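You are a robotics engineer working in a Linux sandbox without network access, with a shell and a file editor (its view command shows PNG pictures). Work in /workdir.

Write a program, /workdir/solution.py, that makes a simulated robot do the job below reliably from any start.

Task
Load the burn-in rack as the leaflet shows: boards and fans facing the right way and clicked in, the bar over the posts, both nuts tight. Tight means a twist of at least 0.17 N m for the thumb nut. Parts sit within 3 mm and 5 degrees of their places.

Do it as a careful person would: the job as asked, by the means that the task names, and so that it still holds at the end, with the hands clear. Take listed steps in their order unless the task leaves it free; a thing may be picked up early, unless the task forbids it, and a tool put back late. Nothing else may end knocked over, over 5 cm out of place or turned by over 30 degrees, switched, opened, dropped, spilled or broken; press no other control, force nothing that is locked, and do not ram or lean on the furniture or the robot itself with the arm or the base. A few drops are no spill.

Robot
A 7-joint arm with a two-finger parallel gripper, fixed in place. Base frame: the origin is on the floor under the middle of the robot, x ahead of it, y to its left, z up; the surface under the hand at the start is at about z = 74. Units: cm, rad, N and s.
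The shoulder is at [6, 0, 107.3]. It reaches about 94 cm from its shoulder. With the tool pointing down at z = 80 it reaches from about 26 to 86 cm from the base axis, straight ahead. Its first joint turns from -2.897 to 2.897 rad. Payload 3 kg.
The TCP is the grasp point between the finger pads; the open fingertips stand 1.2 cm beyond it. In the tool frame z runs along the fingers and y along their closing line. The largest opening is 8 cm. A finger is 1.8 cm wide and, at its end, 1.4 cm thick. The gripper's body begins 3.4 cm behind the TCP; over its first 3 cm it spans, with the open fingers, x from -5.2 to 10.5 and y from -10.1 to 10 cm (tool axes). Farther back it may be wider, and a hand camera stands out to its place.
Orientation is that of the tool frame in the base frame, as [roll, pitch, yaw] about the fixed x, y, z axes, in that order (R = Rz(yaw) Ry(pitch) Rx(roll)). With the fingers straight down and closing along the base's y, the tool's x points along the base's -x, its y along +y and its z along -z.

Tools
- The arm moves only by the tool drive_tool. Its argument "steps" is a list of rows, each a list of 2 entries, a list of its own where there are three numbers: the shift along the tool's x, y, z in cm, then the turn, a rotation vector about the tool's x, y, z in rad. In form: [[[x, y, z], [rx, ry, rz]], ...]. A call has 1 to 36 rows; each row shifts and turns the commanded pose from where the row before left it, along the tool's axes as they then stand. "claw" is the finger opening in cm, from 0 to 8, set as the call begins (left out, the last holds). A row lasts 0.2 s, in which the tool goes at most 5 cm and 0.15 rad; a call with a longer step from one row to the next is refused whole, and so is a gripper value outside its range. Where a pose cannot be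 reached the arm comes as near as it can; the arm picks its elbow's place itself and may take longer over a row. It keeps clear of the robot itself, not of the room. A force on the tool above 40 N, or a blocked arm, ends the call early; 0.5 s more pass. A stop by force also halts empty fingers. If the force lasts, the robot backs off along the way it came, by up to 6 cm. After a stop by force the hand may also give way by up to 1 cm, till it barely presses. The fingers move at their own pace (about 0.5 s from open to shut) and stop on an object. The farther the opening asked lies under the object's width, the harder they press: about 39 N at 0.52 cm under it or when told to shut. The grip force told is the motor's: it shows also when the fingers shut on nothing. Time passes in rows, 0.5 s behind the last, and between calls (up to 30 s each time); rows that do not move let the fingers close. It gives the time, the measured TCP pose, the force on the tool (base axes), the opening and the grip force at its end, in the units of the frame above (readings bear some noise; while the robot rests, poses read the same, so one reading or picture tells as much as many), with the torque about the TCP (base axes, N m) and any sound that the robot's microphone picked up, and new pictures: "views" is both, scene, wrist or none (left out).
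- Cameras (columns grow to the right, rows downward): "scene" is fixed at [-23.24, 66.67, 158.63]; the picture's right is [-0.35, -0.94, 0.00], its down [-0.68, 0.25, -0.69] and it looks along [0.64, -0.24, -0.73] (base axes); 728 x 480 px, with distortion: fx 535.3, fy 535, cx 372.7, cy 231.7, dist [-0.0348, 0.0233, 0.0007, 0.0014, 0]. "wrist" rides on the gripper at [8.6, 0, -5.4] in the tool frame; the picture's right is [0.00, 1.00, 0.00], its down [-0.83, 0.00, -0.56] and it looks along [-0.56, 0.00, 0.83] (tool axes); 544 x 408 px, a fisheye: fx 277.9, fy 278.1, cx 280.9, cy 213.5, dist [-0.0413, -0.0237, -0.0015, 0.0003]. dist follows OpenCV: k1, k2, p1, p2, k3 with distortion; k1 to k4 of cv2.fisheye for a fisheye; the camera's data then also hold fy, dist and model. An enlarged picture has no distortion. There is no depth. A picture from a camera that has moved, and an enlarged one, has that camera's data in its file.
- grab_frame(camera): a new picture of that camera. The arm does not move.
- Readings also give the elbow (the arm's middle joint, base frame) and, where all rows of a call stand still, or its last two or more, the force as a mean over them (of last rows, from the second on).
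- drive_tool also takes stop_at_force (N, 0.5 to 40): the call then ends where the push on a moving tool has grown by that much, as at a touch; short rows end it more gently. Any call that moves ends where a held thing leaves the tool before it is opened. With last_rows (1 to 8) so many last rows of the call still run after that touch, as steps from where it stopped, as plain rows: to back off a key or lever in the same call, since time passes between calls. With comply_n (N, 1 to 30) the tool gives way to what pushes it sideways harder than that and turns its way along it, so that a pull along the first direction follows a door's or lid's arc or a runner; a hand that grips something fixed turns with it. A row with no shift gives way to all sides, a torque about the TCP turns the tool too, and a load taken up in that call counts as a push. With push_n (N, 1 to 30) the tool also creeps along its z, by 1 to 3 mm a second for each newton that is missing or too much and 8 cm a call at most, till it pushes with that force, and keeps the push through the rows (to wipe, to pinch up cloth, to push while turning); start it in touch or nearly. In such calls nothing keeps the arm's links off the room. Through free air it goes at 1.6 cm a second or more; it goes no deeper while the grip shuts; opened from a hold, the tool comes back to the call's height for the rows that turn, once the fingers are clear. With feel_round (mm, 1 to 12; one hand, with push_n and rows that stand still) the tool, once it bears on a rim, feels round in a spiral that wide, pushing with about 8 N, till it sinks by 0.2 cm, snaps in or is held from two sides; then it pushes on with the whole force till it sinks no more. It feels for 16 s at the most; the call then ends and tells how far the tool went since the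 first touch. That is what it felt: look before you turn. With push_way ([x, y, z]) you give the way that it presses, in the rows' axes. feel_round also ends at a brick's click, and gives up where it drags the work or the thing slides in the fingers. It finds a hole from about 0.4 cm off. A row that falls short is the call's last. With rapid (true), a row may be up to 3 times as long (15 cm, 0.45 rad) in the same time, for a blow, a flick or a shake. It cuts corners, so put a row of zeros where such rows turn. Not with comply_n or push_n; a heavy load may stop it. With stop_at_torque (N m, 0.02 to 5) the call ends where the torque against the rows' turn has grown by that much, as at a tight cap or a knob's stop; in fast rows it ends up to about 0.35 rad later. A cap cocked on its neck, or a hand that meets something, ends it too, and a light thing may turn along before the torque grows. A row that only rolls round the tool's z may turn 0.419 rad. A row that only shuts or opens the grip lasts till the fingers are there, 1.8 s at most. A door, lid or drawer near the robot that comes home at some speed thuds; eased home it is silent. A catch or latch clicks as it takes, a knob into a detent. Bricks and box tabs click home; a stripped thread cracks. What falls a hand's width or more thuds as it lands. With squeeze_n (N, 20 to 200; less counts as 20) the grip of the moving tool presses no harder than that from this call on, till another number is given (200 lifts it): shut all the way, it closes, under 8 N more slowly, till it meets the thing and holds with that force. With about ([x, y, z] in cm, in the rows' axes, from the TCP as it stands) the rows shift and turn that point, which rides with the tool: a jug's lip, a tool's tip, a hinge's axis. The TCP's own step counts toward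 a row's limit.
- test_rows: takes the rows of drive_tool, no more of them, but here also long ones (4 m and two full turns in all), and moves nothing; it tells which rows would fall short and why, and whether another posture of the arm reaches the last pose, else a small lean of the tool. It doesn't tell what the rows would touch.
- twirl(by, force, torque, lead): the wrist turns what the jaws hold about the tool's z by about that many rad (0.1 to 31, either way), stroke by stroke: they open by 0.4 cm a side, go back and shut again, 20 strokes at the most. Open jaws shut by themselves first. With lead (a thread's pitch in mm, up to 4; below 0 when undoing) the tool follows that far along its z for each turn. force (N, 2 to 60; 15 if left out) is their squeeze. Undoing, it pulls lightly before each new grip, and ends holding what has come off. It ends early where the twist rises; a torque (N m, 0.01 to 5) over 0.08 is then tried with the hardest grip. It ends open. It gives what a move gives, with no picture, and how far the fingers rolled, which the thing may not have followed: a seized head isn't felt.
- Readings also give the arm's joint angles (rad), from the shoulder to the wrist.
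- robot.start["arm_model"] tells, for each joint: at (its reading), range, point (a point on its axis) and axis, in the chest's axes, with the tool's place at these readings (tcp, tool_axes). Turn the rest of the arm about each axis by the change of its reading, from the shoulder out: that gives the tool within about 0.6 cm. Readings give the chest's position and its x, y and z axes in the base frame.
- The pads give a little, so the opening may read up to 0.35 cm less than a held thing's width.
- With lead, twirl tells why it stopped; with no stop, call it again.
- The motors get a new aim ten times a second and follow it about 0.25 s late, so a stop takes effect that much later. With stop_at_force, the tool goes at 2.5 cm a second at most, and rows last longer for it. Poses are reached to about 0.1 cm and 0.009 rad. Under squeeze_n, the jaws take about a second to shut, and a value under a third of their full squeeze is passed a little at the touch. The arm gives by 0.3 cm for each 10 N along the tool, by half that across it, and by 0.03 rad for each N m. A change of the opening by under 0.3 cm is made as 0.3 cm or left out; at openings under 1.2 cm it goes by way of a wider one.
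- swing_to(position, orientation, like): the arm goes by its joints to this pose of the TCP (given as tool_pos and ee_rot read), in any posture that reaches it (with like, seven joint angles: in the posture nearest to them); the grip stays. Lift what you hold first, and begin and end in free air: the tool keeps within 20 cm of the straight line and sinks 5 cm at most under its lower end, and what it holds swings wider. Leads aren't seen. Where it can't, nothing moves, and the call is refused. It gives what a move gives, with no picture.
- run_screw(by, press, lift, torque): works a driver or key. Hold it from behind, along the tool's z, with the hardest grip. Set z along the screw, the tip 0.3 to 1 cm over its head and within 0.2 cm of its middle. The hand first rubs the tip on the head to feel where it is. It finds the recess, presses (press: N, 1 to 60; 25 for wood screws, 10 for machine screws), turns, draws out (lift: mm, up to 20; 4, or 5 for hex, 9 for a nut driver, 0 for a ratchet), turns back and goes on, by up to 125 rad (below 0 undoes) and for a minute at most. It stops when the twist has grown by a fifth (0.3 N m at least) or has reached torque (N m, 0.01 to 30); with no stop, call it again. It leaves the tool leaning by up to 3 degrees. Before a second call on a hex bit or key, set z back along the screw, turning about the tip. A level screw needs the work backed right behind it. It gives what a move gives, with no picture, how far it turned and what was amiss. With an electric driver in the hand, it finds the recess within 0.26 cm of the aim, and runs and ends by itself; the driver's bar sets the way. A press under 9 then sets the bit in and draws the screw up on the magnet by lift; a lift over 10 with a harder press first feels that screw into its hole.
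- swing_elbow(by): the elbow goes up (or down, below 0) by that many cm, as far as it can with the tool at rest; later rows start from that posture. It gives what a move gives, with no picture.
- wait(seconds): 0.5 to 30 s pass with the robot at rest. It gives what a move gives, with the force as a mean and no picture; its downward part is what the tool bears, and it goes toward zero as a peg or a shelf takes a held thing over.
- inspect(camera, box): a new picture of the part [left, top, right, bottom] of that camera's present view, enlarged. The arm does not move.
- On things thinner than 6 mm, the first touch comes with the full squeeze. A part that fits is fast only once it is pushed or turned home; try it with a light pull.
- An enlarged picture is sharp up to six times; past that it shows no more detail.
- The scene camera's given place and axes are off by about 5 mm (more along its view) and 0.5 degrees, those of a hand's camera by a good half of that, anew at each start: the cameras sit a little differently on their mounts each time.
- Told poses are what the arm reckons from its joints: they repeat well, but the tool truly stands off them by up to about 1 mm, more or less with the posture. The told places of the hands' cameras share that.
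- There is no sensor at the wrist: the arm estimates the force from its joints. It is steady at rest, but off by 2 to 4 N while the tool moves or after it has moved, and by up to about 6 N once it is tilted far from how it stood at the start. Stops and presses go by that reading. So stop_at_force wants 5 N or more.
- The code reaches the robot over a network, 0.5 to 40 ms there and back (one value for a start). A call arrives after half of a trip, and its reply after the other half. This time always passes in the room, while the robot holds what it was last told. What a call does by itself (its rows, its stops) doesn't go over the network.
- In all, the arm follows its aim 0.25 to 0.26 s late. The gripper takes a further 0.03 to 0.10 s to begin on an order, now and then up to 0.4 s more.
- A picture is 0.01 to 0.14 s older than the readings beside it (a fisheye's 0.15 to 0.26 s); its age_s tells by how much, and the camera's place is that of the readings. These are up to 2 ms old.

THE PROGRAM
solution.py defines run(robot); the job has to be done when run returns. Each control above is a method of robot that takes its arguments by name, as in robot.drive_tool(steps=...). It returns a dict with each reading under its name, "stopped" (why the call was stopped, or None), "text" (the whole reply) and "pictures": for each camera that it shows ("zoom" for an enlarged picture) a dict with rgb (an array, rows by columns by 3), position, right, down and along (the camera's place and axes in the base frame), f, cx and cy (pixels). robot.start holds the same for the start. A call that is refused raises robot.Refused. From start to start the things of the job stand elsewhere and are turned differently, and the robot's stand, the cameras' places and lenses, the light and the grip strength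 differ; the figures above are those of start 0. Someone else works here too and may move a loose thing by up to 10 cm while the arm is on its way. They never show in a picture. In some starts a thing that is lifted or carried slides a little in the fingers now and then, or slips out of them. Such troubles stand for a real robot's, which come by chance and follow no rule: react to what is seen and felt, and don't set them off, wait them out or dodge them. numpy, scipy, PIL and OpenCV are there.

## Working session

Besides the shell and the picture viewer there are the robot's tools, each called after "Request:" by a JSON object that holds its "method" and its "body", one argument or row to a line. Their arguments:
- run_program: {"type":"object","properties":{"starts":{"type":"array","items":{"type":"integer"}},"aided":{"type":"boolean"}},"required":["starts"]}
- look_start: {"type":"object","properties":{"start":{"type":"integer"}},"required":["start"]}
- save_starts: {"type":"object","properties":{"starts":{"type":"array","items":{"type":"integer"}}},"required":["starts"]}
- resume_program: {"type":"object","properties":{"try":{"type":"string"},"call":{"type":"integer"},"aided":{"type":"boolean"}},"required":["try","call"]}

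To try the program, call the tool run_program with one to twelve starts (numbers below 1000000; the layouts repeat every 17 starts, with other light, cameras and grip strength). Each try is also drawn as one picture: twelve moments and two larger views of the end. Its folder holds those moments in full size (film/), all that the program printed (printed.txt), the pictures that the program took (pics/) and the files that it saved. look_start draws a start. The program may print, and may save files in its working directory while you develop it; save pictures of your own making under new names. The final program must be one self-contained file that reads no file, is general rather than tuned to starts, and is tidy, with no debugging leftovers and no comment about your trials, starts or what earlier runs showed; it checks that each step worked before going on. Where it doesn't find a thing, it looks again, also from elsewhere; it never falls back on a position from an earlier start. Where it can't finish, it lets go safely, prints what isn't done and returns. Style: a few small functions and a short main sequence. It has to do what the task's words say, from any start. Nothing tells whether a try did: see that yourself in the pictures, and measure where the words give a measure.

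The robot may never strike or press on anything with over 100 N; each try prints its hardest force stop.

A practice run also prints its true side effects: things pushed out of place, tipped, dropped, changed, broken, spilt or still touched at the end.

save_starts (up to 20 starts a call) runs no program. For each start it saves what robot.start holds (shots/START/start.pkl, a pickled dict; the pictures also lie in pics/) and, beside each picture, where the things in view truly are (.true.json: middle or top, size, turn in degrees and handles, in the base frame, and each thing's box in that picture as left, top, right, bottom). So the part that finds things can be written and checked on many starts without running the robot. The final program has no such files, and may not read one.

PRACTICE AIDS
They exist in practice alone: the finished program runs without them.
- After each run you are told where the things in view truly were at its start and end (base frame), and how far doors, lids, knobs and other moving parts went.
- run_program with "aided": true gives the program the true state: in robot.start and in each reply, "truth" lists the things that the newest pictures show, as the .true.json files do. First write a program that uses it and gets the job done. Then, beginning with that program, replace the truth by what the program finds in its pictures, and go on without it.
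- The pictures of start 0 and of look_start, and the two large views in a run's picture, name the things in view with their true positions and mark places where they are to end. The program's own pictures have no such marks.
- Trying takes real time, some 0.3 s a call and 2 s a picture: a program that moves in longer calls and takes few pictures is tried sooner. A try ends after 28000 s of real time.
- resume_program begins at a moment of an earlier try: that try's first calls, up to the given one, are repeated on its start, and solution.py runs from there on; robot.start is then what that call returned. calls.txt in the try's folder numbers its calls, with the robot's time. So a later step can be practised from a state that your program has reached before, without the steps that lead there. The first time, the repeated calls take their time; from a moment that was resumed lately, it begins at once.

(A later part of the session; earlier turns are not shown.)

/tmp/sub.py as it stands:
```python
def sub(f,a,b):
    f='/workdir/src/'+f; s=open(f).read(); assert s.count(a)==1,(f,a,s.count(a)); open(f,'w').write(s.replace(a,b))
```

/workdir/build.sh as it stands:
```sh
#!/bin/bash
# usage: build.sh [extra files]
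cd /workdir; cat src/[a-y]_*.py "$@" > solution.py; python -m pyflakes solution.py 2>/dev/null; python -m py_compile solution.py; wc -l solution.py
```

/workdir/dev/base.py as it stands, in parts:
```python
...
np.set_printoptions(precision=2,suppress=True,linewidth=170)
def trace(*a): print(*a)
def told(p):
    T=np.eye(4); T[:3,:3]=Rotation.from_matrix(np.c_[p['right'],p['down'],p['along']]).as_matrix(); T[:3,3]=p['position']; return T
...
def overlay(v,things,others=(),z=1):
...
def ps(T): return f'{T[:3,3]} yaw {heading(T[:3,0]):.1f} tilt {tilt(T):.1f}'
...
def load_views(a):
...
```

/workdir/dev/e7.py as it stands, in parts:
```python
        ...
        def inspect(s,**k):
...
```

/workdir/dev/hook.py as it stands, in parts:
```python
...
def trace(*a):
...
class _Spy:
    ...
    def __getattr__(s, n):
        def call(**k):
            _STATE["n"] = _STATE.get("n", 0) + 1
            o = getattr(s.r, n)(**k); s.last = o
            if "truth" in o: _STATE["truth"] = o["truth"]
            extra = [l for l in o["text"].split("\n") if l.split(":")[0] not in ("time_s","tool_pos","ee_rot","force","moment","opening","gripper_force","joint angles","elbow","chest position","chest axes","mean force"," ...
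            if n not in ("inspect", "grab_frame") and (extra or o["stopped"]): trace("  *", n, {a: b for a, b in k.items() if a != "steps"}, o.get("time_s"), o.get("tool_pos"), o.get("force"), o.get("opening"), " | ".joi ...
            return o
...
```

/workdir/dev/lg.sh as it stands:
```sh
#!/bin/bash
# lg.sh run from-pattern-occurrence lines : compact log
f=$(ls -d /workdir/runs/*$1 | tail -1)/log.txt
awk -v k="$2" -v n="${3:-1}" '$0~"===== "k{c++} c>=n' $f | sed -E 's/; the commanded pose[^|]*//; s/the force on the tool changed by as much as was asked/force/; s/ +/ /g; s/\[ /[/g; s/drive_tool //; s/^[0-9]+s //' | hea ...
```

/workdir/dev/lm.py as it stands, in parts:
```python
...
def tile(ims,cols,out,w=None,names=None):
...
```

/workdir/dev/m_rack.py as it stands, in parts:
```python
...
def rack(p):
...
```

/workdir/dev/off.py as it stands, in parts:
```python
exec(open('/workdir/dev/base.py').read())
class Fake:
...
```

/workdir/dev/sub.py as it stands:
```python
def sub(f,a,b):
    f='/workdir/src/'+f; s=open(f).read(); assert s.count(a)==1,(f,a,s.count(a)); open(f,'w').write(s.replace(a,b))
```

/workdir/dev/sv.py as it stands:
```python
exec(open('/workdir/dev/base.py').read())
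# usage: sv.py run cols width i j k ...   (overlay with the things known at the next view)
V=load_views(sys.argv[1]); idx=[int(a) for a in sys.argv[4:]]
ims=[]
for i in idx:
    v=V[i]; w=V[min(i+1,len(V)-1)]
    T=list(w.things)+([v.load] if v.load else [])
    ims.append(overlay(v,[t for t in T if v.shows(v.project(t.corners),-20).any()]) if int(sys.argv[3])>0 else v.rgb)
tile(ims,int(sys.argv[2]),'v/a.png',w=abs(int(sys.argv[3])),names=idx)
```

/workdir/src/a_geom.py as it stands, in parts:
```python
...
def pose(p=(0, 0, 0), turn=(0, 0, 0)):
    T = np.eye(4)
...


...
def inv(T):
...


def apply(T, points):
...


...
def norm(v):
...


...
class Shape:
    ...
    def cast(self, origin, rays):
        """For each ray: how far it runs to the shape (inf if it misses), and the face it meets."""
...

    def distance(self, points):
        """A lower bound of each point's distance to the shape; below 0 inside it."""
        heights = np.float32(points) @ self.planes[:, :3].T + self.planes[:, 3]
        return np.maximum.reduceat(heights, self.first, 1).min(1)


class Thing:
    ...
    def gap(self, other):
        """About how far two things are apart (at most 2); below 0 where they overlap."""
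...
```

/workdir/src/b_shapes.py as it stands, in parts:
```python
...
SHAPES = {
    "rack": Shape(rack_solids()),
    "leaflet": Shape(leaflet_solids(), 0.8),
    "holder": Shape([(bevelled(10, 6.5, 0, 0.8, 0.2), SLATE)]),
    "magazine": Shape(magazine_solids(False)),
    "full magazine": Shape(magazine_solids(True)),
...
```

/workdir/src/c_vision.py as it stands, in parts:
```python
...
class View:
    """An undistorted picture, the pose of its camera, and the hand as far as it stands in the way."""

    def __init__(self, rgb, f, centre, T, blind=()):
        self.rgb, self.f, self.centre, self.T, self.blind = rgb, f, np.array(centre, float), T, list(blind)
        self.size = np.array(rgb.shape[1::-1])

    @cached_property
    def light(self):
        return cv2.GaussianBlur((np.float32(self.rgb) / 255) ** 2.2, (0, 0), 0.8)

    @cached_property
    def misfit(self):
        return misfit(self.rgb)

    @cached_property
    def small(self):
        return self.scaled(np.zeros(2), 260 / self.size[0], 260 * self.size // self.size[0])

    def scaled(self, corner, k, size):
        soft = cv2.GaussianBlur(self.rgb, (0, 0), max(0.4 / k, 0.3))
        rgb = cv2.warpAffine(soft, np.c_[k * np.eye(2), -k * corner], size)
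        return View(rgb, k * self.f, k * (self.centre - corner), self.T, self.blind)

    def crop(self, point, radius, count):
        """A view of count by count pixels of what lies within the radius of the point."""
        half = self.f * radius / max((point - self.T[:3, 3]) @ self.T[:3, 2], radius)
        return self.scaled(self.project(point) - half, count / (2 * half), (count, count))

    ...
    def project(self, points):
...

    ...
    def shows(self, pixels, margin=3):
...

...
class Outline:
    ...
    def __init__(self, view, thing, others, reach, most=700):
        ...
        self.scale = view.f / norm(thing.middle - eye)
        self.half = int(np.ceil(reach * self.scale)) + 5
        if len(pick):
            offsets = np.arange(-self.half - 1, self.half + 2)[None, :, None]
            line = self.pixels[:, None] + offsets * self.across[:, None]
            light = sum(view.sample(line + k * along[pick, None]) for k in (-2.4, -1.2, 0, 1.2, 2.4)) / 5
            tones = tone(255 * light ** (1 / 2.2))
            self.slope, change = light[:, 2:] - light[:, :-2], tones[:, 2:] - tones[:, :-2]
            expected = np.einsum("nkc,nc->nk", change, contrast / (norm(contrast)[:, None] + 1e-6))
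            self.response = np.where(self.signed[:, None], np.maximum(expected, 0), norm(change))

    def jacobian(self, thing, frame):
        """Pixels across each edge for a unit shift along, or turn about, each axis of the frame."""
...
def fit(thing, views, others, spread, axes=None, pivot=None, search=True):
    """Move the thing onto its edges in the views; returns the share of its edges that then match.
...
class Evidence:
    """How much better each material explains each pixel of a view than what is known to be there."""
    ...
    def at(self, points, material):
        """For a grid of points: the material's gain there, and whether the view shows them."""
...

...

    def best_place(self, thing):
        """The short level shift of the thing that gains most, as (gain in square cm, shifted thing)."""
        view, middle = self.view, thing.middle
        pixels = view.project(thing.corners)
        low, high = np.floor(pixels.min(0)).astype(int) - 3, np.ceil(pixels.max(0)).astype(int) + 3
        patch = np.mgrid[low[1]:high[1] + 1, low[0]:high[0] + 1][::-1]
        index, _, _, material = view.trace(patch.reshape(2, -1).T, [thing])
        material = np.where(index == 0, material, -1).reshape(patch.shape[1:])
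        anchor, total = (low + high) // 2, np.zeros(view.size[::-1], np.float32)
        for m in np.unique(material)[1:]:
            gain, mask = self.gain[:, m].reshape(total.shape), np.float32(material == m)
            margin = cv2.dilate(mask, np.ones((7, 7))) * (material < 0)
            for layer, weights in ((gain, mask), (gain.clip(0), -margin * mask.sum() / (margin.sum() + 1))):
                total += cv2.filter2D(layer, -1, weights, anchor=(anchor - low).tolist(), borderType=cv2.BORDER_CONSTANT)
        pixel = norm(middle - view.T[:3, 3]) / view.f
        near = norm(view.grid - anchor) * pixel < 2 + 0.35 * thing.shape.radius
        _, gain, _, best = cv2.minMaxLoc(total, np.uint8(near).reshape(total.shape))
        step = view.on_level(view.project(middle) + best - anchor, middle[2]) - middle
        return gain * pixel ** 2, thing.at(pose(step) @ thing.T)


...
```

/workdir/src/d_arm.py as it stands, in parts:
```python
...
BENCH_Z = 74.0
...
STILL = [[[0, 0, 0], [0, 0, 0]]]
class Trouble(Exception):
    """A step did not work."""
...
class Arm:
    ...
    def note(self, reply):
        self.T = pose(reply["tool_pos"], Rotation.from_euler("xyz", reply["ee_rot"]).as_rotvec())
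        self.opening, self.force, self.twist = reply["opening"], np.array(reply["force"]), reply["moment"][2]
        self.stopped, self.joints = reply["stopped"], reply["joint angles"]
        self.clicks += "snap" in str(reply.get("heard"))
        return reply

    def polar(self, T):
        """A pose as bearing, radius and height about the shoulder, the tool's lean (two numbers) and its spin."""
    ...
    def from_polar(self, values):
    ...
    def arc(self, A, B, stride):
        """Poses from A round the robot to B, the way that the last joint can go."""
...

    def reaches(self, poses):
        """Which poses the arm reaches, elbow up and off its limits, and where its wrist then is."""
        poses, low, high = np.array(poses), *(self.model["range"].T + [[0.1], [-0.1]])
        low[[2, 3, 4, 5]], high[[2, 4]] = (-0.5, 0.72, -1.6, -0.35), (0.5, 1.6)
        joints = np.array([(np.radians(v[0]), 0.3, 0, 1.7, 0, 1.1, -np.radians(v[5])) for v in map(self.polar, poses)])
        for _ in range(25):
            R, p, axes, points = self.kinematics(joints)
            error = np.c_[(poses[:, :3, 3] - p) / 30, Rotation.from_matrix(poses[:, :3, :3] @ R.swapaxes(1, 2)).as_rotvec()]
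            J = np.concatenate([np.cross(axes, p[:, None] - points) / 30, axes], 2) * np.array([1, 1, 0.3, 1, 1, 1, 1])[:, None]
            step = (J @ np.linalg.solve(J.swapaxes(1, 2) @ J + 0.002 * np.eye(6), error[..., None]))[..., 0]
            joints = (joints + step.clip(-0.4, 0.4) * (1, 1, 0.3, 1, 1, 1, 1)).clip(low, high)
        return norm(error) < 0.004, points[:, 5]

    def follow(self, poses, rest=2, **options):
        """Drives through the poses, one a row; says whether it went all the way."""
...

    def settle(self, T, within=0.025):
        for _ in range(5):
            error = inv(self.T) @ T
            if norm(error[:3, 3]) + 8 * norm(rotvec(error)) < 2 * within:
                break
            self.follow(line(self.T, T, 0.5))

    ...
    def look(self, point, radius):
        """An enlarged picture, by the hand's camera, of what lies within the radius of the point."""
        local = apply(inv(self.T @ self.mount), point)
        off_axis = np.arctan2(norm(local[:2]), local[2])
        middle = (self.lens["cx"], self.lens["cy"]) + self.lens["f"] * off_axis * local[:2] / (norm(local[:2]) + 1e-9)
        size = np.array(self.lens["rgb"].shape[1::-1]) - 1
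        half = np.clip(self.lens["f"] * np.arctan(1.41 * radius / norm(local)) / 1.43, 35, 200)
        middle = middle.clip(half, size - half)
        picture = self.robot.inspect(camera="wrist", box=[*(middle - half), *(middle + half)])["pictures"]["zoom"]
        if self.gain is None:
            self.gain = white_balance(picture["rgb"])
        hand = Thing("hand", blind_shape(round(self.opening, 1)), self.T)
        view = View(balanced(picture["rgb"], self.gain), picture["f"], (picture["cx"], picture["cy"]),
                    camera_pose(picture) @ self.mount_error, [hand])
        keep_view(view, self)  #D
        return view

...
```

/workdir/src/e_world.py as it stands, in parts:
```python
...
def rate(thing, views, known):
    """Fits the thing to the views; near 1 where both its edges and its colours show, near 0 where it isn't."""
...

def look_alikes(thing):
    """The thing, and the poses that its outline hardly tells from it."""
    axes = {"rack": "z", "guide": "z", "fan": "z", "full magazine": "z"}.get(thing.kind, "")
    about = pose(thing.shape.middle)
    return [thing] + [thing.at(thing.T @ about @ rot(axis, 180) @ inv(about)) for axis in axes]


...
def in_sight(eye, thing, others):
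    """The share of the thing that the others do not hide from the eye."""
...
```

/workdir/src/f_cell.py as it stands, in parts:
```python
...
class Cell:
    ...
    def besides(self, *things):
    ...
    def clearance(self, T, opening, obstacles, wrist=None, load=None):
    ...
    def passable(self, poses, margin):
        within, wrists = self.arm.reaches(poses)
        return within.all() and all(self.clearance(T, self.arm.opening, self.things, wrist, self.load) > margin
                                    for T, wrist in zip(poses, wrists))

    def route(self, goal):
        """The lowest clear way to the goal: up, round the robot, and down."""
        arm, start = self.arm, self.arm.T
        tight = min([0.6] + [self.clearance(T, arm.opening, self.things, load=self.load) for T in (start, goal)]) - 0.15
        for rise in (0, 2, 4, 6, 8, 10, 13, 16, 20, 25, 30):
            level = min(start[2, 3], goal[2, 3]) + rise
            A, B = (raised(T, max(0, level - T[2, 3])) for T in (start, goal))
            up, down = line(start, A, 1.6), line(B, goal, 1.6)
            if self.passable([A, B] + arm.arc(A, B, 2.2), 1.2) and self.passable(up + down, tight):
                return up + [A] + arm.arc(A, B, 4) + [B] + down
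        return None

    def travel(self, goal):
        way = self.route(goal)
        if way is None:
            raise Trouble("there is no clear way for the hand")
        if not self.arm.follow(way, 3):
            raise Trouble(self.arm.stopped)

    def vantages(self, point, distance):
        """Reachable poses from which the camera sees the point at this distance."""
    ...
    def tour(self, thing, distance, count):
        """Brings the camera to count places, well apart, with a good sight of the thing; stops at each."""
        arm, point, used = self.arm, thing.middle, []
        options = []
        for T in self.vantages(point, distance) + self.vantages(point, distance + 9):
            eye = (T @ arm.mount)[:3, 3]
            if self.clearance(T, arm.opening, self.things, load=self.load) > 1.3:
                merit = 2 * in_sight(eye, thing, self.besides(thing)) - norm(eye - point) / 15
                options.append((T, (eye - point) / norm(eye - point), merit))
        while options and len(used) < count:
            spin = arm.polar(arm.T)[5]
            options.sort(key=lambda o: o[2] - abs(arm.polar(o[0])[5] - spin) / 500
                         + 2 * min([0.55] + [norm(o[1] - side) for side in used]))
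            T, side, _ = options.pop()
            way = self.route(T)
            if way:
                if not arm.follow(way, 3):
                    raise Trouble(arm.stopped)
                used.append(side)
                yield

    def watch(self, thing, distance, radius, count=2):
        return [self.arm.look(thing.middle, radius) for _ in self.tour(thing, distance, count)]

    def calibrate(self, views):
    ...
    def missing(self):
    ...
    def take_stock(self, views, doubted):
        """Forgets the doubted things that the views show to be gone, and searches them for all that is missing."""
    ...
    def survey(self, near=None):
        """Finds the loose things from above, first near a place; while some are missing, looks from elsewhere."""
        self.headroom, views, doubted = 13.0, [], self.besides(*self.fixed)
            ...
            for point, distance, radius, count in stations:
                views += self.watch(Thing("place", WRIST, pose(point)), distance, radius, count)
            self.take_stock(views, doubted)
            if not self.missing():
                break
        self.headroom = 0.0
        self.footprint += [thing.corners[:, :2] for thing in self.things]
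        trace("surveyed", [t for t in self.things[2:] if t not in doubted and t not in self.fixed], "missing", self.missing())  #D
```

View /workdir/v/a.png

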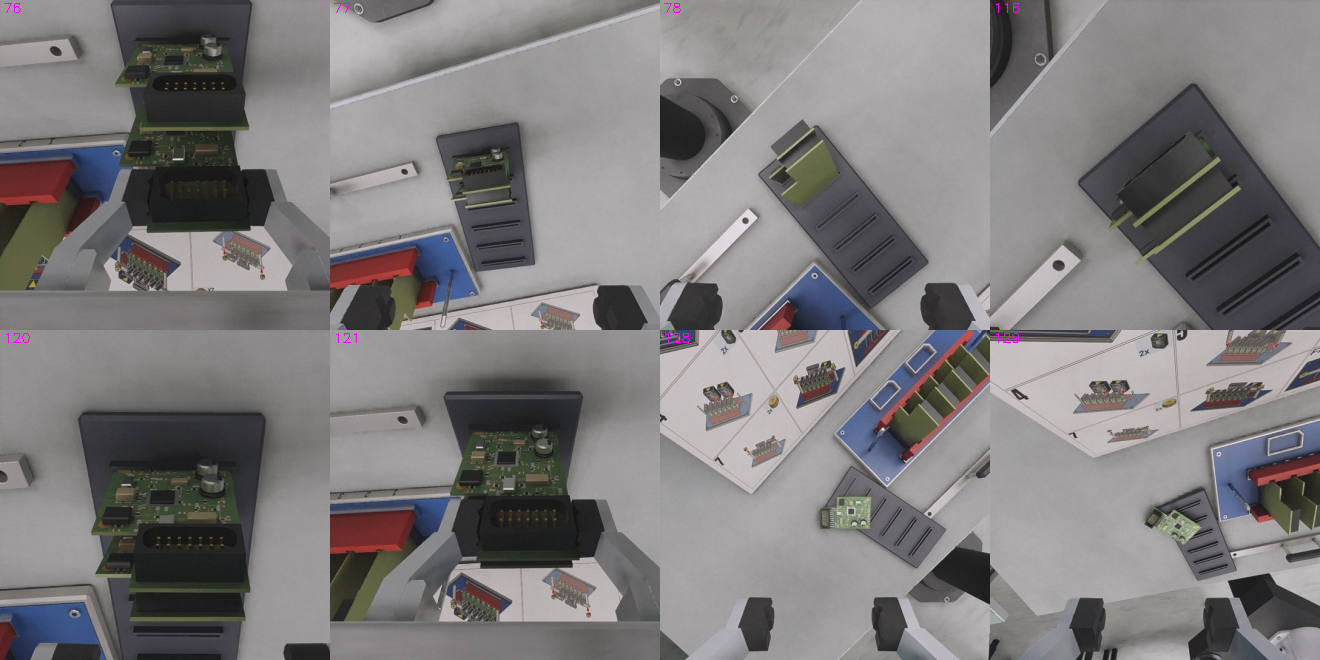

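```bash
cd /workdir && f(){ sed -E 's/; the commanded pose[^|]*//; s/the force on the tool changed by as much as was asked/force/; s/ +/ /g; s/\[ /[/g; s/drive_tool //; s/^[0-9]+s //' | cut -c1-190; }; grep -B9 -A8 "slid too far" runs/027_start5/log.txt | f; echo; grep -B3 -A16 "no longer" runs/027_start12/log.txt | f; echo;  dev/lg.sh 027_start12 sleeve 1 12; echo; dev/lg.sh 027_start0 nut 1 22; grep -c "out of reach" runs/027*/log.txt
```

```text
c355 v93 sits board [0.87] [-0.01 -0.01 0.03] [0.07 -0.07 -0.1 ]
c355 v93 ===== fan 8
c363 v97 search fan [0.64@81,30/0 0.39@81,30/0 0.16@75,35/91 0.15@75,34/91 0.13@75,33/91]
c363 v97 size_up fan<[80.86 29.98 78.13] yaw -24.9 tilt 4.4> [0.66 0.46 0.66 0.67 0.46 0.66] [0.06 0.13 0.03]
c363 v97 plan fan (0, -1, 0) True <[49.5 55.2 75.32] r[0.01 -0.01 -44.9 ]> lean 4.37 0.01
c366 v98 hover 0.53 <[-0.05 0.02 -0. ] r[-0.37 0.14 -0.86]>
c371 v99 load [0.88] <[0.03 -0.05 -0.02] r[-0.67 4.03 -0.25]>
c373 v100 load [0.93] <[-0.04 -0.09 0. ] r[-1.09 4.16 -0.64]>
c374 v101 aim 0.67 <[-0.05 0.03 0.04] r[-0. -0.01 -0.02]> off <[0.01 -0.07 2.55] r[0.01 0.48 0.4 ]>
c374 v101 TROUBLE the fan has slid too far in the fingers
c376 v101 * {'stop_at_force': 6} 719.10 [64.07 16.10 80.06] [0.10 0.50 2.20] 5.98 stopped in row 25: force
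c382 v103 size_up fan<[64.13 16.03 77.33] yaw -44.3 tilt 0.3> [0.71 0.54] [-0.02 -0.03 -0. ]
c382 v103 plan fan (0, -1, 7) True <[49.5 55.2 75.32] r[0.01 -0.01 -44.9 ]> lean 6.94 6.99
c385 v104 hover 0.81 <[-0.02 0.02 -0.02] r[-0.17 0.13 0.2 ]>
c395 v105 load [0.92] <[-0.08 -0.09 -0.02] r[-0. 0.35 0.02]>
c397 v106 load [0.93] <[-0.11 -0.09 0.01] r[-0.1 0.54 0.21]>
c398 v107 aim 0.77 <[-0.06 0.03 0.04] r[-0.02 -0.02 0.04]> off <[0.08 -0.08 2.81] r[-0.12 0.42 -0.27]>
c404 v108 load [0.88] <[-0.09 -0.08 -0.04] r[-0.09 0.41 0.06]>

c415 v107 size_up fan<[78.98 -26.17 78.37] yaw -72.5 tilt 3.5> [0.53 0.41 0.53 0.54 0.42 0.54] [0.04 0.16 0.17]
c415 v107 plan fan (0, -1, 0) True <[74.17 0.71 75.37] r[0.01 -0.04 -89.69]> lean 3.50 0.04
c418 v108 hover 0.32 <[0.07 0.01 -0.01] r[-0.14 -0.21 0.73]>
c418 v108 TROUBLE the fan is no longer where it was
c426 v112 search fan [0.71@79,-26/1 0.52@79,-26/91 0.52@79,-26/1 0.46@79,-27/90 0.45@79,-26/90]
c426 v112 size_up fan<[78.99 -26.27 78.29] yaw -73.4 tilt 1.3> [0.65 0.51 0.65 0.65 0.51 0.65] [0.01 -0.1 -0.08]
c426 v112 plan fan (0, -1, 0) True <[74.17 0.71 75.37] r[0.01 -0.04 -89.69]> lean 1.31 0.04
c429 v113 hover 0.53 <[0.07 0.04 -0.02] r[0.58 -0.97 0.24]>
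c443 v114 load [0.96] <[-0.16 0.01 0.12] r[0.08 2.1 0.43]>
c445 v115 load [0.94] <[-0.19 0.03 0.12] r[0.1 2.11 0.7 ]>
c446 v116 aim 0.71 <[-0.09 0.07 0.03] r[-0. -0.01 0.14]> off <[0.07 -0.06 2.75] r[-0.13 -0.27 -0.5 ]>
c452 v117 load [0.73 0.69] <[-0.15 0.01 0.13] r[0.32 2.2 0.46]>
c453 v118 aim 0.37 <[0. 0. 0.] r[0. 0. 0.]> off <[-0.07 0.09 1.17] r[-0.06 -0.09 0.41]>
c459 v118 * {'stop_at_force': 7} 835.80 [74.11 0.77 81.76] [2.00 -1.20 1.70] 5.97 stopped in row 8: force
c459 v118 lowered <[-0.1 0.1 0.16] r[-0. 0.31 0.36]> [2. -1.2 1.7]
c460 v119 load [0.83] <[-0.19 0.02 0.12] r[0.32 2.72 0.71]>
c461 v119 pressed 15 <[74.13 0.75 81.7 ] r[-1.58 177.82 0.97]> [0.6 -0.8 13.1]
c462 v119 * {'push_n': 20} 840.20 [74.18 0.82 81.61] [-5.60 0.80 20.40] 5.97 heard: snap
c462 v119 pressed 20 <[74.18 0.82 81.61] r[-1.57 177.82 0.53]> [-5.6 0.8 20.4]
c465 v120 sits fan [0.88 0.70] [0.09 0.04 0. ] [0.41 -0.33 0.01]

c465 v120 ===== sleeve 10
c474 v124 search sleeve [0.00@92,-6/90 0.00@92,-5/90]
c474 v124 size_up sleeve<[91.37 -9.16 77.48] yaw -0.1 tilt 7.6> [-0.02 -0.02] [-0.23 0.56 0.01]
c482 v127 search sleeve [0.80@67,-17/89 0.16@90,7/5 0.00@69,-17/1]
c482 v127 surveyed [sleeve<[67.03 -16.76 75.44] yaw 92.0 tilt 89.3>] missing []
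c490 v131 search sleeve [0.69@68,-17/0]
c490 v131 size_up sleeve<[68.4 -16.55 78.32] yaw -29.1 tilt 0.3> [-0.08 0.74 -0.05 0.74] [1.37 0.22 2.89]
c490 v131 plan sleeve (0, 1, 0) True <[69.38 17.38 75.36] r[-0.05 0.01 150.31]> lean 0.27 0.04
c493 v132 hover 1.00 <[0.05 0.11 -0.02] r[0.33 -0.13 0.13]>
c505 v133 load [0.94] <[-0.06 -0.02 0.05] r[0.07 -0.01 0.01]>
c508 v134 load [0.92] <[0.04 0.18 0.08] r[-0.09 0.31 0.08]>
c509 v135 aim 0.81 <[-0.07 -0.06 0.02] r[-0.03 -0.02 -0.01]> off <[-0.13 0.09 10.77] r[-0.1 0.27 0.1 ]>

c607 v157 ===== nut 13
c615 v161 search nut [0.54@83,28/1 0.47@83,28/178 0.36@82,28/45 0.32@82,29/83]
c615 v161 size_up nut<[82.56 28.45 74.6 ] yaw 9.3 tilt 1.1> [0.51 0.50 0.51 0.50] [0.03 -0.07 0.16]
c615 v161 plan nut (0, 1, -15) False <[58. 16. 74.] r[0. -0. 90.]> lean 13.95 15.00
c619 v162 hover 0.32 <[0.24 0.12 0.02] r[-0.07 -0.21 0.01]>
c619 v162 TROUBLE the nut is no longer where it was
c623 v164 size_up nut<[82.71 28.5 74.66] yaw 6.4 tilt 0.5> [0.75] [0.14 0.04 0.06]
c623 v164 plan nut (0, 1, -15) False <[58. 16. 74.] r[0. 0. 0.]> lean 14.55 15.00
c627 v165 hover 0.65 <[-0.15 0.17 0.03] r[0.17 -0.17 -0.01]>
c637 v166 load [0.71 0.67] <[0.08 0.1 -0.07] r[-0.14 0.13 0.3 ]>
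c639 v167 load [0.96] <[0.06 0.05 -0.07] r[-0.11 0.12 0.24]>
c641 v167 * {'stop_at_force': 6} 1259.20 [58.09 16.05 75.96] [0.70 0.60 -0.30] 2.29 stopped in row 9: force
c651 v171 search nut [0.26@58,16/1 0.18@58,16/180 0.07@58,16/82 0.03@58,16/42]
c651 v171 size_up nut<[58.02 16.11 74.7 ] yaw 0.1 tilt 0.5> [0.39 0.39] [0.02 0.11 -0.06]
c657 v174 search nut [0.77@58,16/0 0.63@58,16/179 0.52@58,16/42 0.41@58,16/86]
c657 v174 surveyed [nut<[58.05 15.96 74.78] yaw 0.6 tilt 0.3>] missing []
c665 v178 search nut [0.63@58,16/1 0.53@58,16/179 0.47@58,16/49 0.35@58,16/106]
c665 v178 size_up nut<[57.98 15.98 74.73] yaw -1.8 tilt 0.7> [0.45 0.45 0.45 0.46] [-0.06 0.02 -0.05]
c665 v178 plan nut (0, 1, 0) True <[36.61 61.18 83.04] r[-0.01 -0.01 74.91]> lean 0.66 0.01
c668 v179 hover 0.64 <[0.03 0.14 0. ] r[-0. 0.04 -0.01]>
c679 v180 load [0.76] <[-0.01 0.09 -0.06] r[-0.13 0.22 -0.01]>
c682 v181 load [0.63 0.59] <[-0.05 0.23 -0.06] r[-0.31 0.49 -0.04]>
runs/027_start0/log.txt:0
runs/027_start1/log.txt:0
runs/027_start10/log.txt:188
runs/027_start11/log.txt:0
runs/027_start12/log.txt:0
runs/027_start5/log.txt:0
runs/027_start7/log.txt:0
runs/027_start9/log.txt:8
```

```bash
cd /workdir && cat > dev/_res.py <<'E'
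def run(robot):
    p=lambda r: print(r["joint angles"], r["elbow"], r["tool_pos"], r["time_s"], r["text"].split("chest axes")[1][70:300])
    p(robot.drive_tool(steps=STILL))
    r=robot.inspect(camera="wrist",box=[100,100,300,300]); print(list(r), list(r["pictures"]["zoom"]))
    for i in range(3): p(robot.swing_elbow(by=20))
E
./build.sh dev/hook.py dev/_res.py; python dev/sv.py 027_start0 4 330 159 160 168 169 175 176 177 178
```

```text
1482 solution.py
```

Request:
{"method": "resume_program", "body": {
  "try": "027_start10",
  "call": 229
}}

```text
start 10: the program ran to its end; ended at 437 s after 5 calls; force stops 0; side effects: none; picture: runs/028_start10/film.png
truly, at the start (base frame, cm): card guide middle [44.6, 6.4, 76.1], turned 128.0 degrees; spacer sleeve middle [62.9, 12.6, 78.2], turned -47.0 degrees; card guide middle [63.2, 0.5, 76.1], turned 150.0 degrees; spacer sleeve middle [73.1, 1.7, 78.2], turned -47.0 degrees; hold-down bar middle [38.6, 21.8, 76.8], turned 133.0 degrees; burn-in board middle [15.9, 44.2, 79.4], turned -169.0 degrees; burn-in board middle [19.2, 44.8, 79.4], turned -169.0 degrees; burn-in board middle [22.4, 45.5, 79.4], turned -169.0 degrees; burn-in board middle [25.6, 46.1, 79.4], turned -169.0 degrees; burn-in board middle [28.9, 46.8, 79.4], turned -169.0 degrees; burn-in board middle [32.1, 47.4, 79.4], turned -169.0 degrees; cooling fan middle [70.0, 15.7, 78.2], turned -47.0 degrees; thumb nut middle [66.2, 9.1, 75.5], turned -47.0 degrees; cooling fan middle [76.6, 8.6, 78.2], turned -47.0 degrees; thumb nut middle [69.8, 5.3, 75.5], turned -47.0 degrees
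truly, at the end (base frame, cm): card guide middle [41.7, 27.6, 77.5], turned 135.0 degrees; spacer sleeve middle [62.9, 12.6, 78.2], turned -47.0 degrees; card guide middle [46.4, 32.2, 77.5], turned -45.0 degrees; spacer sleeve middle [73.1, 1.7, 78.2], turned -47.0 degrees; hold-down bar middle [38.6, 21.8, 76.8], turned 133.0 degrees; burn-in board middle [15.9, 44.2, 79.4], turned -168.0 degrees; burn-in board middle [19.1, 44.8, 79.4], turned -168.0 degrees; burn-in board middle [22.4, 45.5, 79.4], turned -168.0 degrees; burn-in board middle [43.4, 30.6, 80.8], turned -45.0 degrees; burn-in board middle [41.3, 32.7, 80.8], turned -45.0 degrees; burn-in board middle [39.2, 34.8, 80.8], turned -45.0 degrees; cooling fan middle [70.0, 15.7, 78.2], turned -47.0 degrees; thumb nut middle [66.2, 9.1, 75.5], turned -47.0 degrees; cooling fan middle [76.6, 8.6, 78.2], turned -47.0 degrees; thumb nut middle [69.8, 5.3, 75.5], turned -47.0 degrees; leaflet middle [62.2, 46.2, 87.3], turned -40.0 degrees
[2.47, -0.485, -1.822, 2.438, -0.738, 0.731, -1.14] [23.9, -4.12, 134.31] [42.21, 30.38, 88.77] 434.5 
['stopped', 'text', '2.08 times; it has an f, cx and cy of its own', 'pictures'] ['position', 'right', 'down', 'along', 'f', 'cx', 'cy', 'age_s', 'rgb']
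[2.721, -0.234, -2.058, 2.471, -0.363, 0.6, -1.398] [19.09, 2.1, 137.11] [42.2, 30.39, 88.77] 435.7 
[2.721, -0.234, -2.058, 2.471, -0.367, 0.6, -1.396] [19.09, 2.1, 137.11] [42.2, 30.38, 88.77] 436.5 
[2.721, -0.234, -2.058, 2.471, -0.367, 0.6, -1.396] [19.09, 2.1, 137.11] [42.2, 30.38, 88.77] 437.3
```

View /workdir/v/a.png

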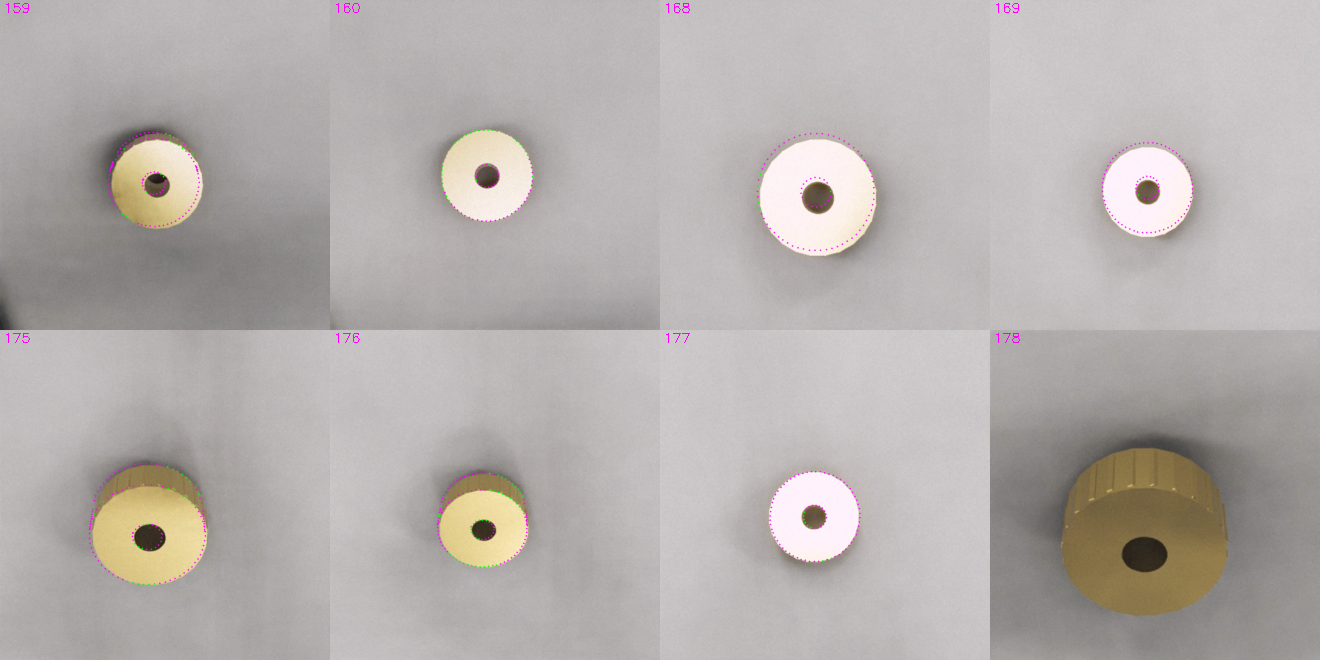

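```bash
cd /workdir && python - <<'E'
exec(open('/workdir/dev/sub.py').read())
# --- arm
sub('d_arm.py','''    def reaches(self, poses):
        """Which poses the arm reaches, elbow up and off its limits, and where its wrist then is."""
        poses, low, high = np.array(poses), *(self.model["range"].T + [[0.1], [-0.1]])
        low[[2, 3, 4, 5]], high[[2, 4]] = (-0.5, 0.72, -1.6, -0.35), (0.5, 1.6)
''','''    def reaches(self, poses, reserve=0.15):
        """Which poses the arm reaches, elbow up and this far off its limits, and where its wrist then is."""
        poses, low, high = np.array(poses), *(self.model["range"].T + [[0.03], [-0.03]])
        low[[2, 3, 4, 5]], high[[2, 4]] = (-0.65, 0.57, -1.75, -0.5), (0.65, 1.75)
        low, high = low + reserve, high - reserve
''')
sub('d_arm.py','''    def settle(self, T, within=0.025):''','''    def go(self, poses):
        """Drives through the poses in free air, then brings the elbow back to the top."""
        if not self.follow(poses, 3):
            raise Trouble(self.stopped)
        if 0.3 < abs(self.joints[2]) < 1.5:
            self.note(self.robot.swing_elbow(by=20))

    def unwind(self):
        """Swings into the usual posture at the present pose."""
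        bearing, *_, spin = np.radians(self.polar(self.T))
        self.note(self.robot.swing_to(position=self.T[:3, 3].tolist(), like=[bearing, -0.2, 0, 2.2, 0, 1, -spin],
                                      orientation=Rotation.from_matrix(self.T[:3, :3]).as_euler("xyz").tolist()))

    def come_to_rest(self):
        for _ in range(8):
            before = self.T
            self.follow([], 1)
            if norm((self.T - before)[:3, 3]) < 0.025:
                break

    def settle(self, T, within=0.025):''')
sub('d_arm.py','''        local = apply(inv(self.T @ self.mount), point)
''','''        self.come_to_rest()
        local = apply(inv(self.T @ self.mount), point)
''')
sub('d_arm.py','''        self.clicks += "snap" in str(reply.get("heard"))
''','''        self.clicks += "snap" in str(reply.get("heard"))
        if abs(self.joints[2]) > 0.7: trace("joints", self.joints, self.T[:3, 3])  #D
''')
# --- cell
sub('f_cell.py','''        within, wrists = self.arm.reaches(poses)
        return within.all() and all(self.clearance(T, self.arm.opening, self.things, wrist, self.load) > margin
                                    for T, wrist in zip(poses, wrists))
''','''        within, wrists = self.arm.reaches(poses, 0.03)
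        return within[within.argmax():].all() and all(
            self.clearance(T, self.arm.opening, self.things, wrist, self.load) > margin for T, wrist in zip(poses, wrists))
''')
sub('f_cell.py','''            if self.passable([A, B] + arm.arc(A, B, 2.2), 1.2) and self.passable(up + down, tight):
''','''            if self.passable([A] + arm.arc(A, B, 2.2), 1.2) and self.passable(up + down, tight):
''')
sub('f_cell.py','''        arm, start = self.arm, self.arm.T
''','''        arm, start = self.arm, self.arm.T
        watchdog()  #D
''')
sub('f_cell.py','''        if not self.arm.follow(way, 3):
            raise Trouble(self.arm.stopped)

    def vantages''','''        self.arm.go(way)

    def mind_posture(self):
        """If the upper arm has wound itself round, unwinds it high above the bench."""
        if abs(self.arm.joints[2]) > 1.2:
            self.travel(self.arm.from_polar((self.arm.polar(self.rack.T)[0], 42, 6, 0, 0, 40)))
            self.arm.unwind()
            trace("unwound", self.arm.joints)  #D

    def vantages''')
sub('f_cell.py','''                merit = 2 * in_sight(eye, thing, self.besides(thing)) - norm(eye - point) / 15
                options.append((T, (eye - point) / norm(eye - point), merit))
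        while options and len(used) < count:
''','''                side = (eye - point) / norm(eye - point)
                merit = 2 * in_sight(eye, thing, self.besides(thing)) - norm(eye - point) / 15 + 3 * min(norm(side[:2]), 0.3)
                options.append((T, side, merit))
        for _ in range(min(len(options), count + 8)):
            if len(used) == count:
                break
''')
sub('f_cell.py','''                if not arm.follow(way, 3):
                    raise Trouble(arm.stopped)
                used.append(side)
''','''                arm.go(way)
                used.append(side)
''')
sub('f_cell.py','''        return [self.arm.look(thing.middle, radius) for _ in self.tour(thing, distance, count)]
''','''        self.mind_posture()
        return [self.arm.look(thing.middle, radius) for _ in self.tour(thing, distance, count)]
''')
sub('f_cell.py','''            self.take_stock(views, doubted)
            if not self.missing():
                break
        self.headroom = 0.0
''','''            self.take_stock(views, doubted)
            if not self.missing() or not views:
                break
        self.headroom = 0.0
        if not views:
            raise Trouble("the hand cannot get a sight of the bench")
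''')
# --- glare
sub('c_vision.py','''            expected = np.einsum("nkc,nc->nk", change, contrast / (norm(contrast)[:, None] + 1e-6))
            self.response = np.where(self.signed[:, None], np.maximum(expected, 0), norm(change))
''','''            expected = np.einsum("nkc,nc->nk", change, contrast / (norm(contrast)[:, None] + 1e-6))
            glare = np.maximum(light[:, 2:], light[:, :-2]).min(2) > 0.62
            self.response = np.where(self.signed[:, None] & ~glare, np.maximum(expected, 0), norm(change))
''')
# --- free-pose search
sub('a_geom.py','''    def distance(self, points):''','''    @cached_property
    def skin(self):
        """Points strewn over the surface, with their normals and materials."""
        rng, points, faces = np.random.default_rng(0), [], []
        for eye in self.middle + Rotation.random(100, rng).apply((0, 0, 20 * self.radius)):
            rays = self.middle + self.radius * rng.uniform(-1, 1, (60, 3)) - eye
            depth, face = self.cast(eye, rays)
            hit = np.isfinite(depth)
            points += list(eye + rays[hit] * depth[hit, None])
            faces += list(face[hit])
        some = rng.permutation(len(faces))[:160]
        return np.array(points)[some], self.planes[faces, :3][some], self.materials[faces][some]

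    def distance(self, points):''')
sub('c_vision.py','''    def best_place(self, thing):''','''    def support(self, points, normals, materials):
        """The mean gain of each row of surface points, as far as they face the camera and are not hidden."""
        view, rays = self.view, points - self.view.T[:3, 3]
        pixels, distance = np.rint(view.project(points)).astype(int), norm(rays)
        index = view.shows(pixels, 0) * (pixels @ (1, view.size[0]))
        facing = (-(rays * normals).sum(-1) / distance).clip(0)
        return (facing * (index > 0) * (distance < self.depth[index] + 0.3) * self.gain[index, materials]).mean(-1)

    def best_place(self, thing):''')
sub('e_world.py','''def look_alikes(thing):''','''def tumbled(kind, views, point, radius, known):
    """Guesses at a thing near the point that may lie or lean any way, the best first."""
    shape, rng = SHAPES[kind], np.random.default_rng(0)
    points, normals, materials = shape.skin
    evidences = [Evidence(view.crop(point, radius + shape.radius, 220), known) for view in views]

    def merit(turns, middles):
        axes = turns.as_matrix().swapaxes(1, 2)
        surface = (points - shape.middle) @ axes + middles[:, None]
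        sunk = (BENCH_Z - surface[..., 2].min(1)).clip(0)
        return np.mean([evidence.support(surface, normals @ axes, materials) for evidence in evidences], 0) - 0.1 * sunk

    spots = rng.uniform((-radius, -radius, 0), (radius, radius, 13), (200, 400, 3)) + (*point[:2], BENCH_Z)
    gain, seen = sum(evidence.at(spots, np.bincount(materials).argmax()) for evidence in evidences).reshape(-1, 2).T
    odds = (gain / (seen + 1.0)) ** 4 + 1e-12
    turns = Rotation.random(12000, rng)
    middles = rng.choice(spots.reshape(-1, 3), len(turns), p=np.float64(odds) / np.float64(odds).sum())
    middles += turns.apply(shape.middle - rng.choice(points, len(turns)))
    merits = merit(turns, middles)
    for count, width in ((400, 1), (400, 0.7), (250, 0.5), (250, 0.35), (150, 0.25), (150, 0.15), (100, 0.1), (100, 0.06)):
        best = np.repeat(np.argsort(-merits)[:count], 20)
        steps = rng.normal(size=(len(best), 6)) * width * (np.arange(len(best)) % 20 > 0)[:, None]
        turns, middles = Rotation.from_rotvec(0.45 * steps[:, 3:]) * turns[best], middles[best] + 0.25 * shape.radius * steps[:, :3]
        merits = merit(turns, middles)
        best = merits.reshape(-1, 20).argmax(1) + np.arange(0, len(best), 20)
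        turns, middles, merits = turns[best], middles[best], merits[best]
    found = []
    for i in np.argsort(-merits):
        thing = Thing(kind, shape, pose(middles[i], turns[i].as_rotvec()) @ pose(-shape.middle))
        if all(shape.distance(apply(inv(other.T) @ thing.T, points)).max() > 0.15 * shape.radius for other in found):
            found.append(thing); thing.m = merits[i]
    return found[:12]


def look_alikes(thing):''')
s=open('dev/hook.py').read()
s=s.replace('''            o = getattr(s.r, n)(**k); s.last = o''','''            o = getattr(s.r, n)(**k); s.last = o; _STATE["t"] = _time.time()''')
s+='''def watchdog():
    if _time.time() - _STATE.get("t", _time.time()) > 400 or _time.time() - _T0 > 3000: raise RuntimeError("watchdog")
'''
open('dev/hook.py','w').write(s)
s=open('dev/base.py').read().replace("def trace(*a): print(*a)","def trace(*a): print(*a)\ndef watchdog(): pass")
open('dev/base.py','w').write(s)
E
cat > dev/t11.py <<'E'
exec(open('/workdir/dev/base.py').read())
run,kind=sys.argv[1:3]; idx=list(map(int,sys.argv[5:])); V=load_views(run); views=[V[i] for i in idx]; known=views[-1].things
point=np.array([float(sys.argv[3]),float(sys.argv[4]),76])
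t=time.time(); G=tumbled(kind,views,point,9,known); print('time',time.time()-t)
R={}
for g in G:
    a=ps(g.T@pose(g.shape.middle)); fit(g,views,known,[.5,.5,.5,6,6,6]); R[g]=rate(g,views,known); print(f'{g.m:.3f}',a,'->',ps(g.T@pose(g.shape.middle)),f'{R[g]:.2f} gap {min(g.gap(o) for o in known):.2f}')
print('time',time.time()-t); b=max(R,key=R.get)
tile([overlay(v.crop(b.middle,b.shape.radius+2,400),[b],known) for v in views],len(views),'v/a.png')
E
python dev/t11.py 027_start9 board 17 48 77 78 79
```

```text
time 6.170034646987915
0.090 [16.4  47.07 78.74] yaw -135.7 tilt 141.6 -> [16.53 46.61 78.75] yaw -139.6 tilt 141.6 0.26 gap -0.45
0.084 [15.93 47.08 78.92] yaw -127.3 tilt 137.4 -> [16.62 46.64 79.11] yaw -137.1 tilt 145.3 0.25 gap -0.47
0.081 [16.13 47.15 78.3 ] yaw -124.1 tilt 145.1 -> [16.65 46.6  79.1 ] yaw -139.6 tilt 149.6 0.23 gap -0.40
0.080 [16.5  46.89 79.4 ] yaw -136.0 tilt 17.7 -> [16.57 46.86 79.59] yaw -140.2 tilt 17.8 0.81 gap -0.07
0.079 [16.69 46.54 79.18] yaw -132.8 tilt 21.2 -> [16.57 46.86 79.59] yaw -140.2 tilt 17.8 0.81 gap -0.07
0.078 [15.9  47.34 79.66] yaw -132.6 tilt 145.9 -> [15.86 47.61 79.56] yaw -144.8 tilt 156.4 0.30 gap -0.29
0.078 [16.22 46.97 78.79] yaw -141.7 tilt 24.5 -> [16.57 46.86 79.59] yaw -140.2 tilt 17.8 0.81 gap -0.07
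0.078 [16.61 46.64 79.09] yaw -130.5 tilt 35.2 -> [16.76 46.3  79.27] yaw -140.7 tilt 25.0 0.43 gap -0.47
0.078 [16.54 46.86 78.45] yaw -140.8 tilt 23.8 -> [16.57 46.86 79.59] yaw -140.2 tilt 17.8 0.81 gap -0.07
0.077 [16.31 46.72 79.51] yaw -125.7 tilt 28.9 -> [16.57 46.86 79.59] yaw -140.2 tilt 17.8 0.81 gap -0.07
0.077 [17.44 45.98 77.7 ] yaw -134.7 tilt 71.0 -> [17.6  44.73 77.09] yaw -134.1 tilt 80.0 0.01 gap -0.29
0.076 [16.78 47.12 77.24] yaw -147.7 tilt 123.2 -> [16.3  47.69 77.36] yaw -153.3 tilt 129.9 0.23 gap -0.40
time 11.817672491073608
```

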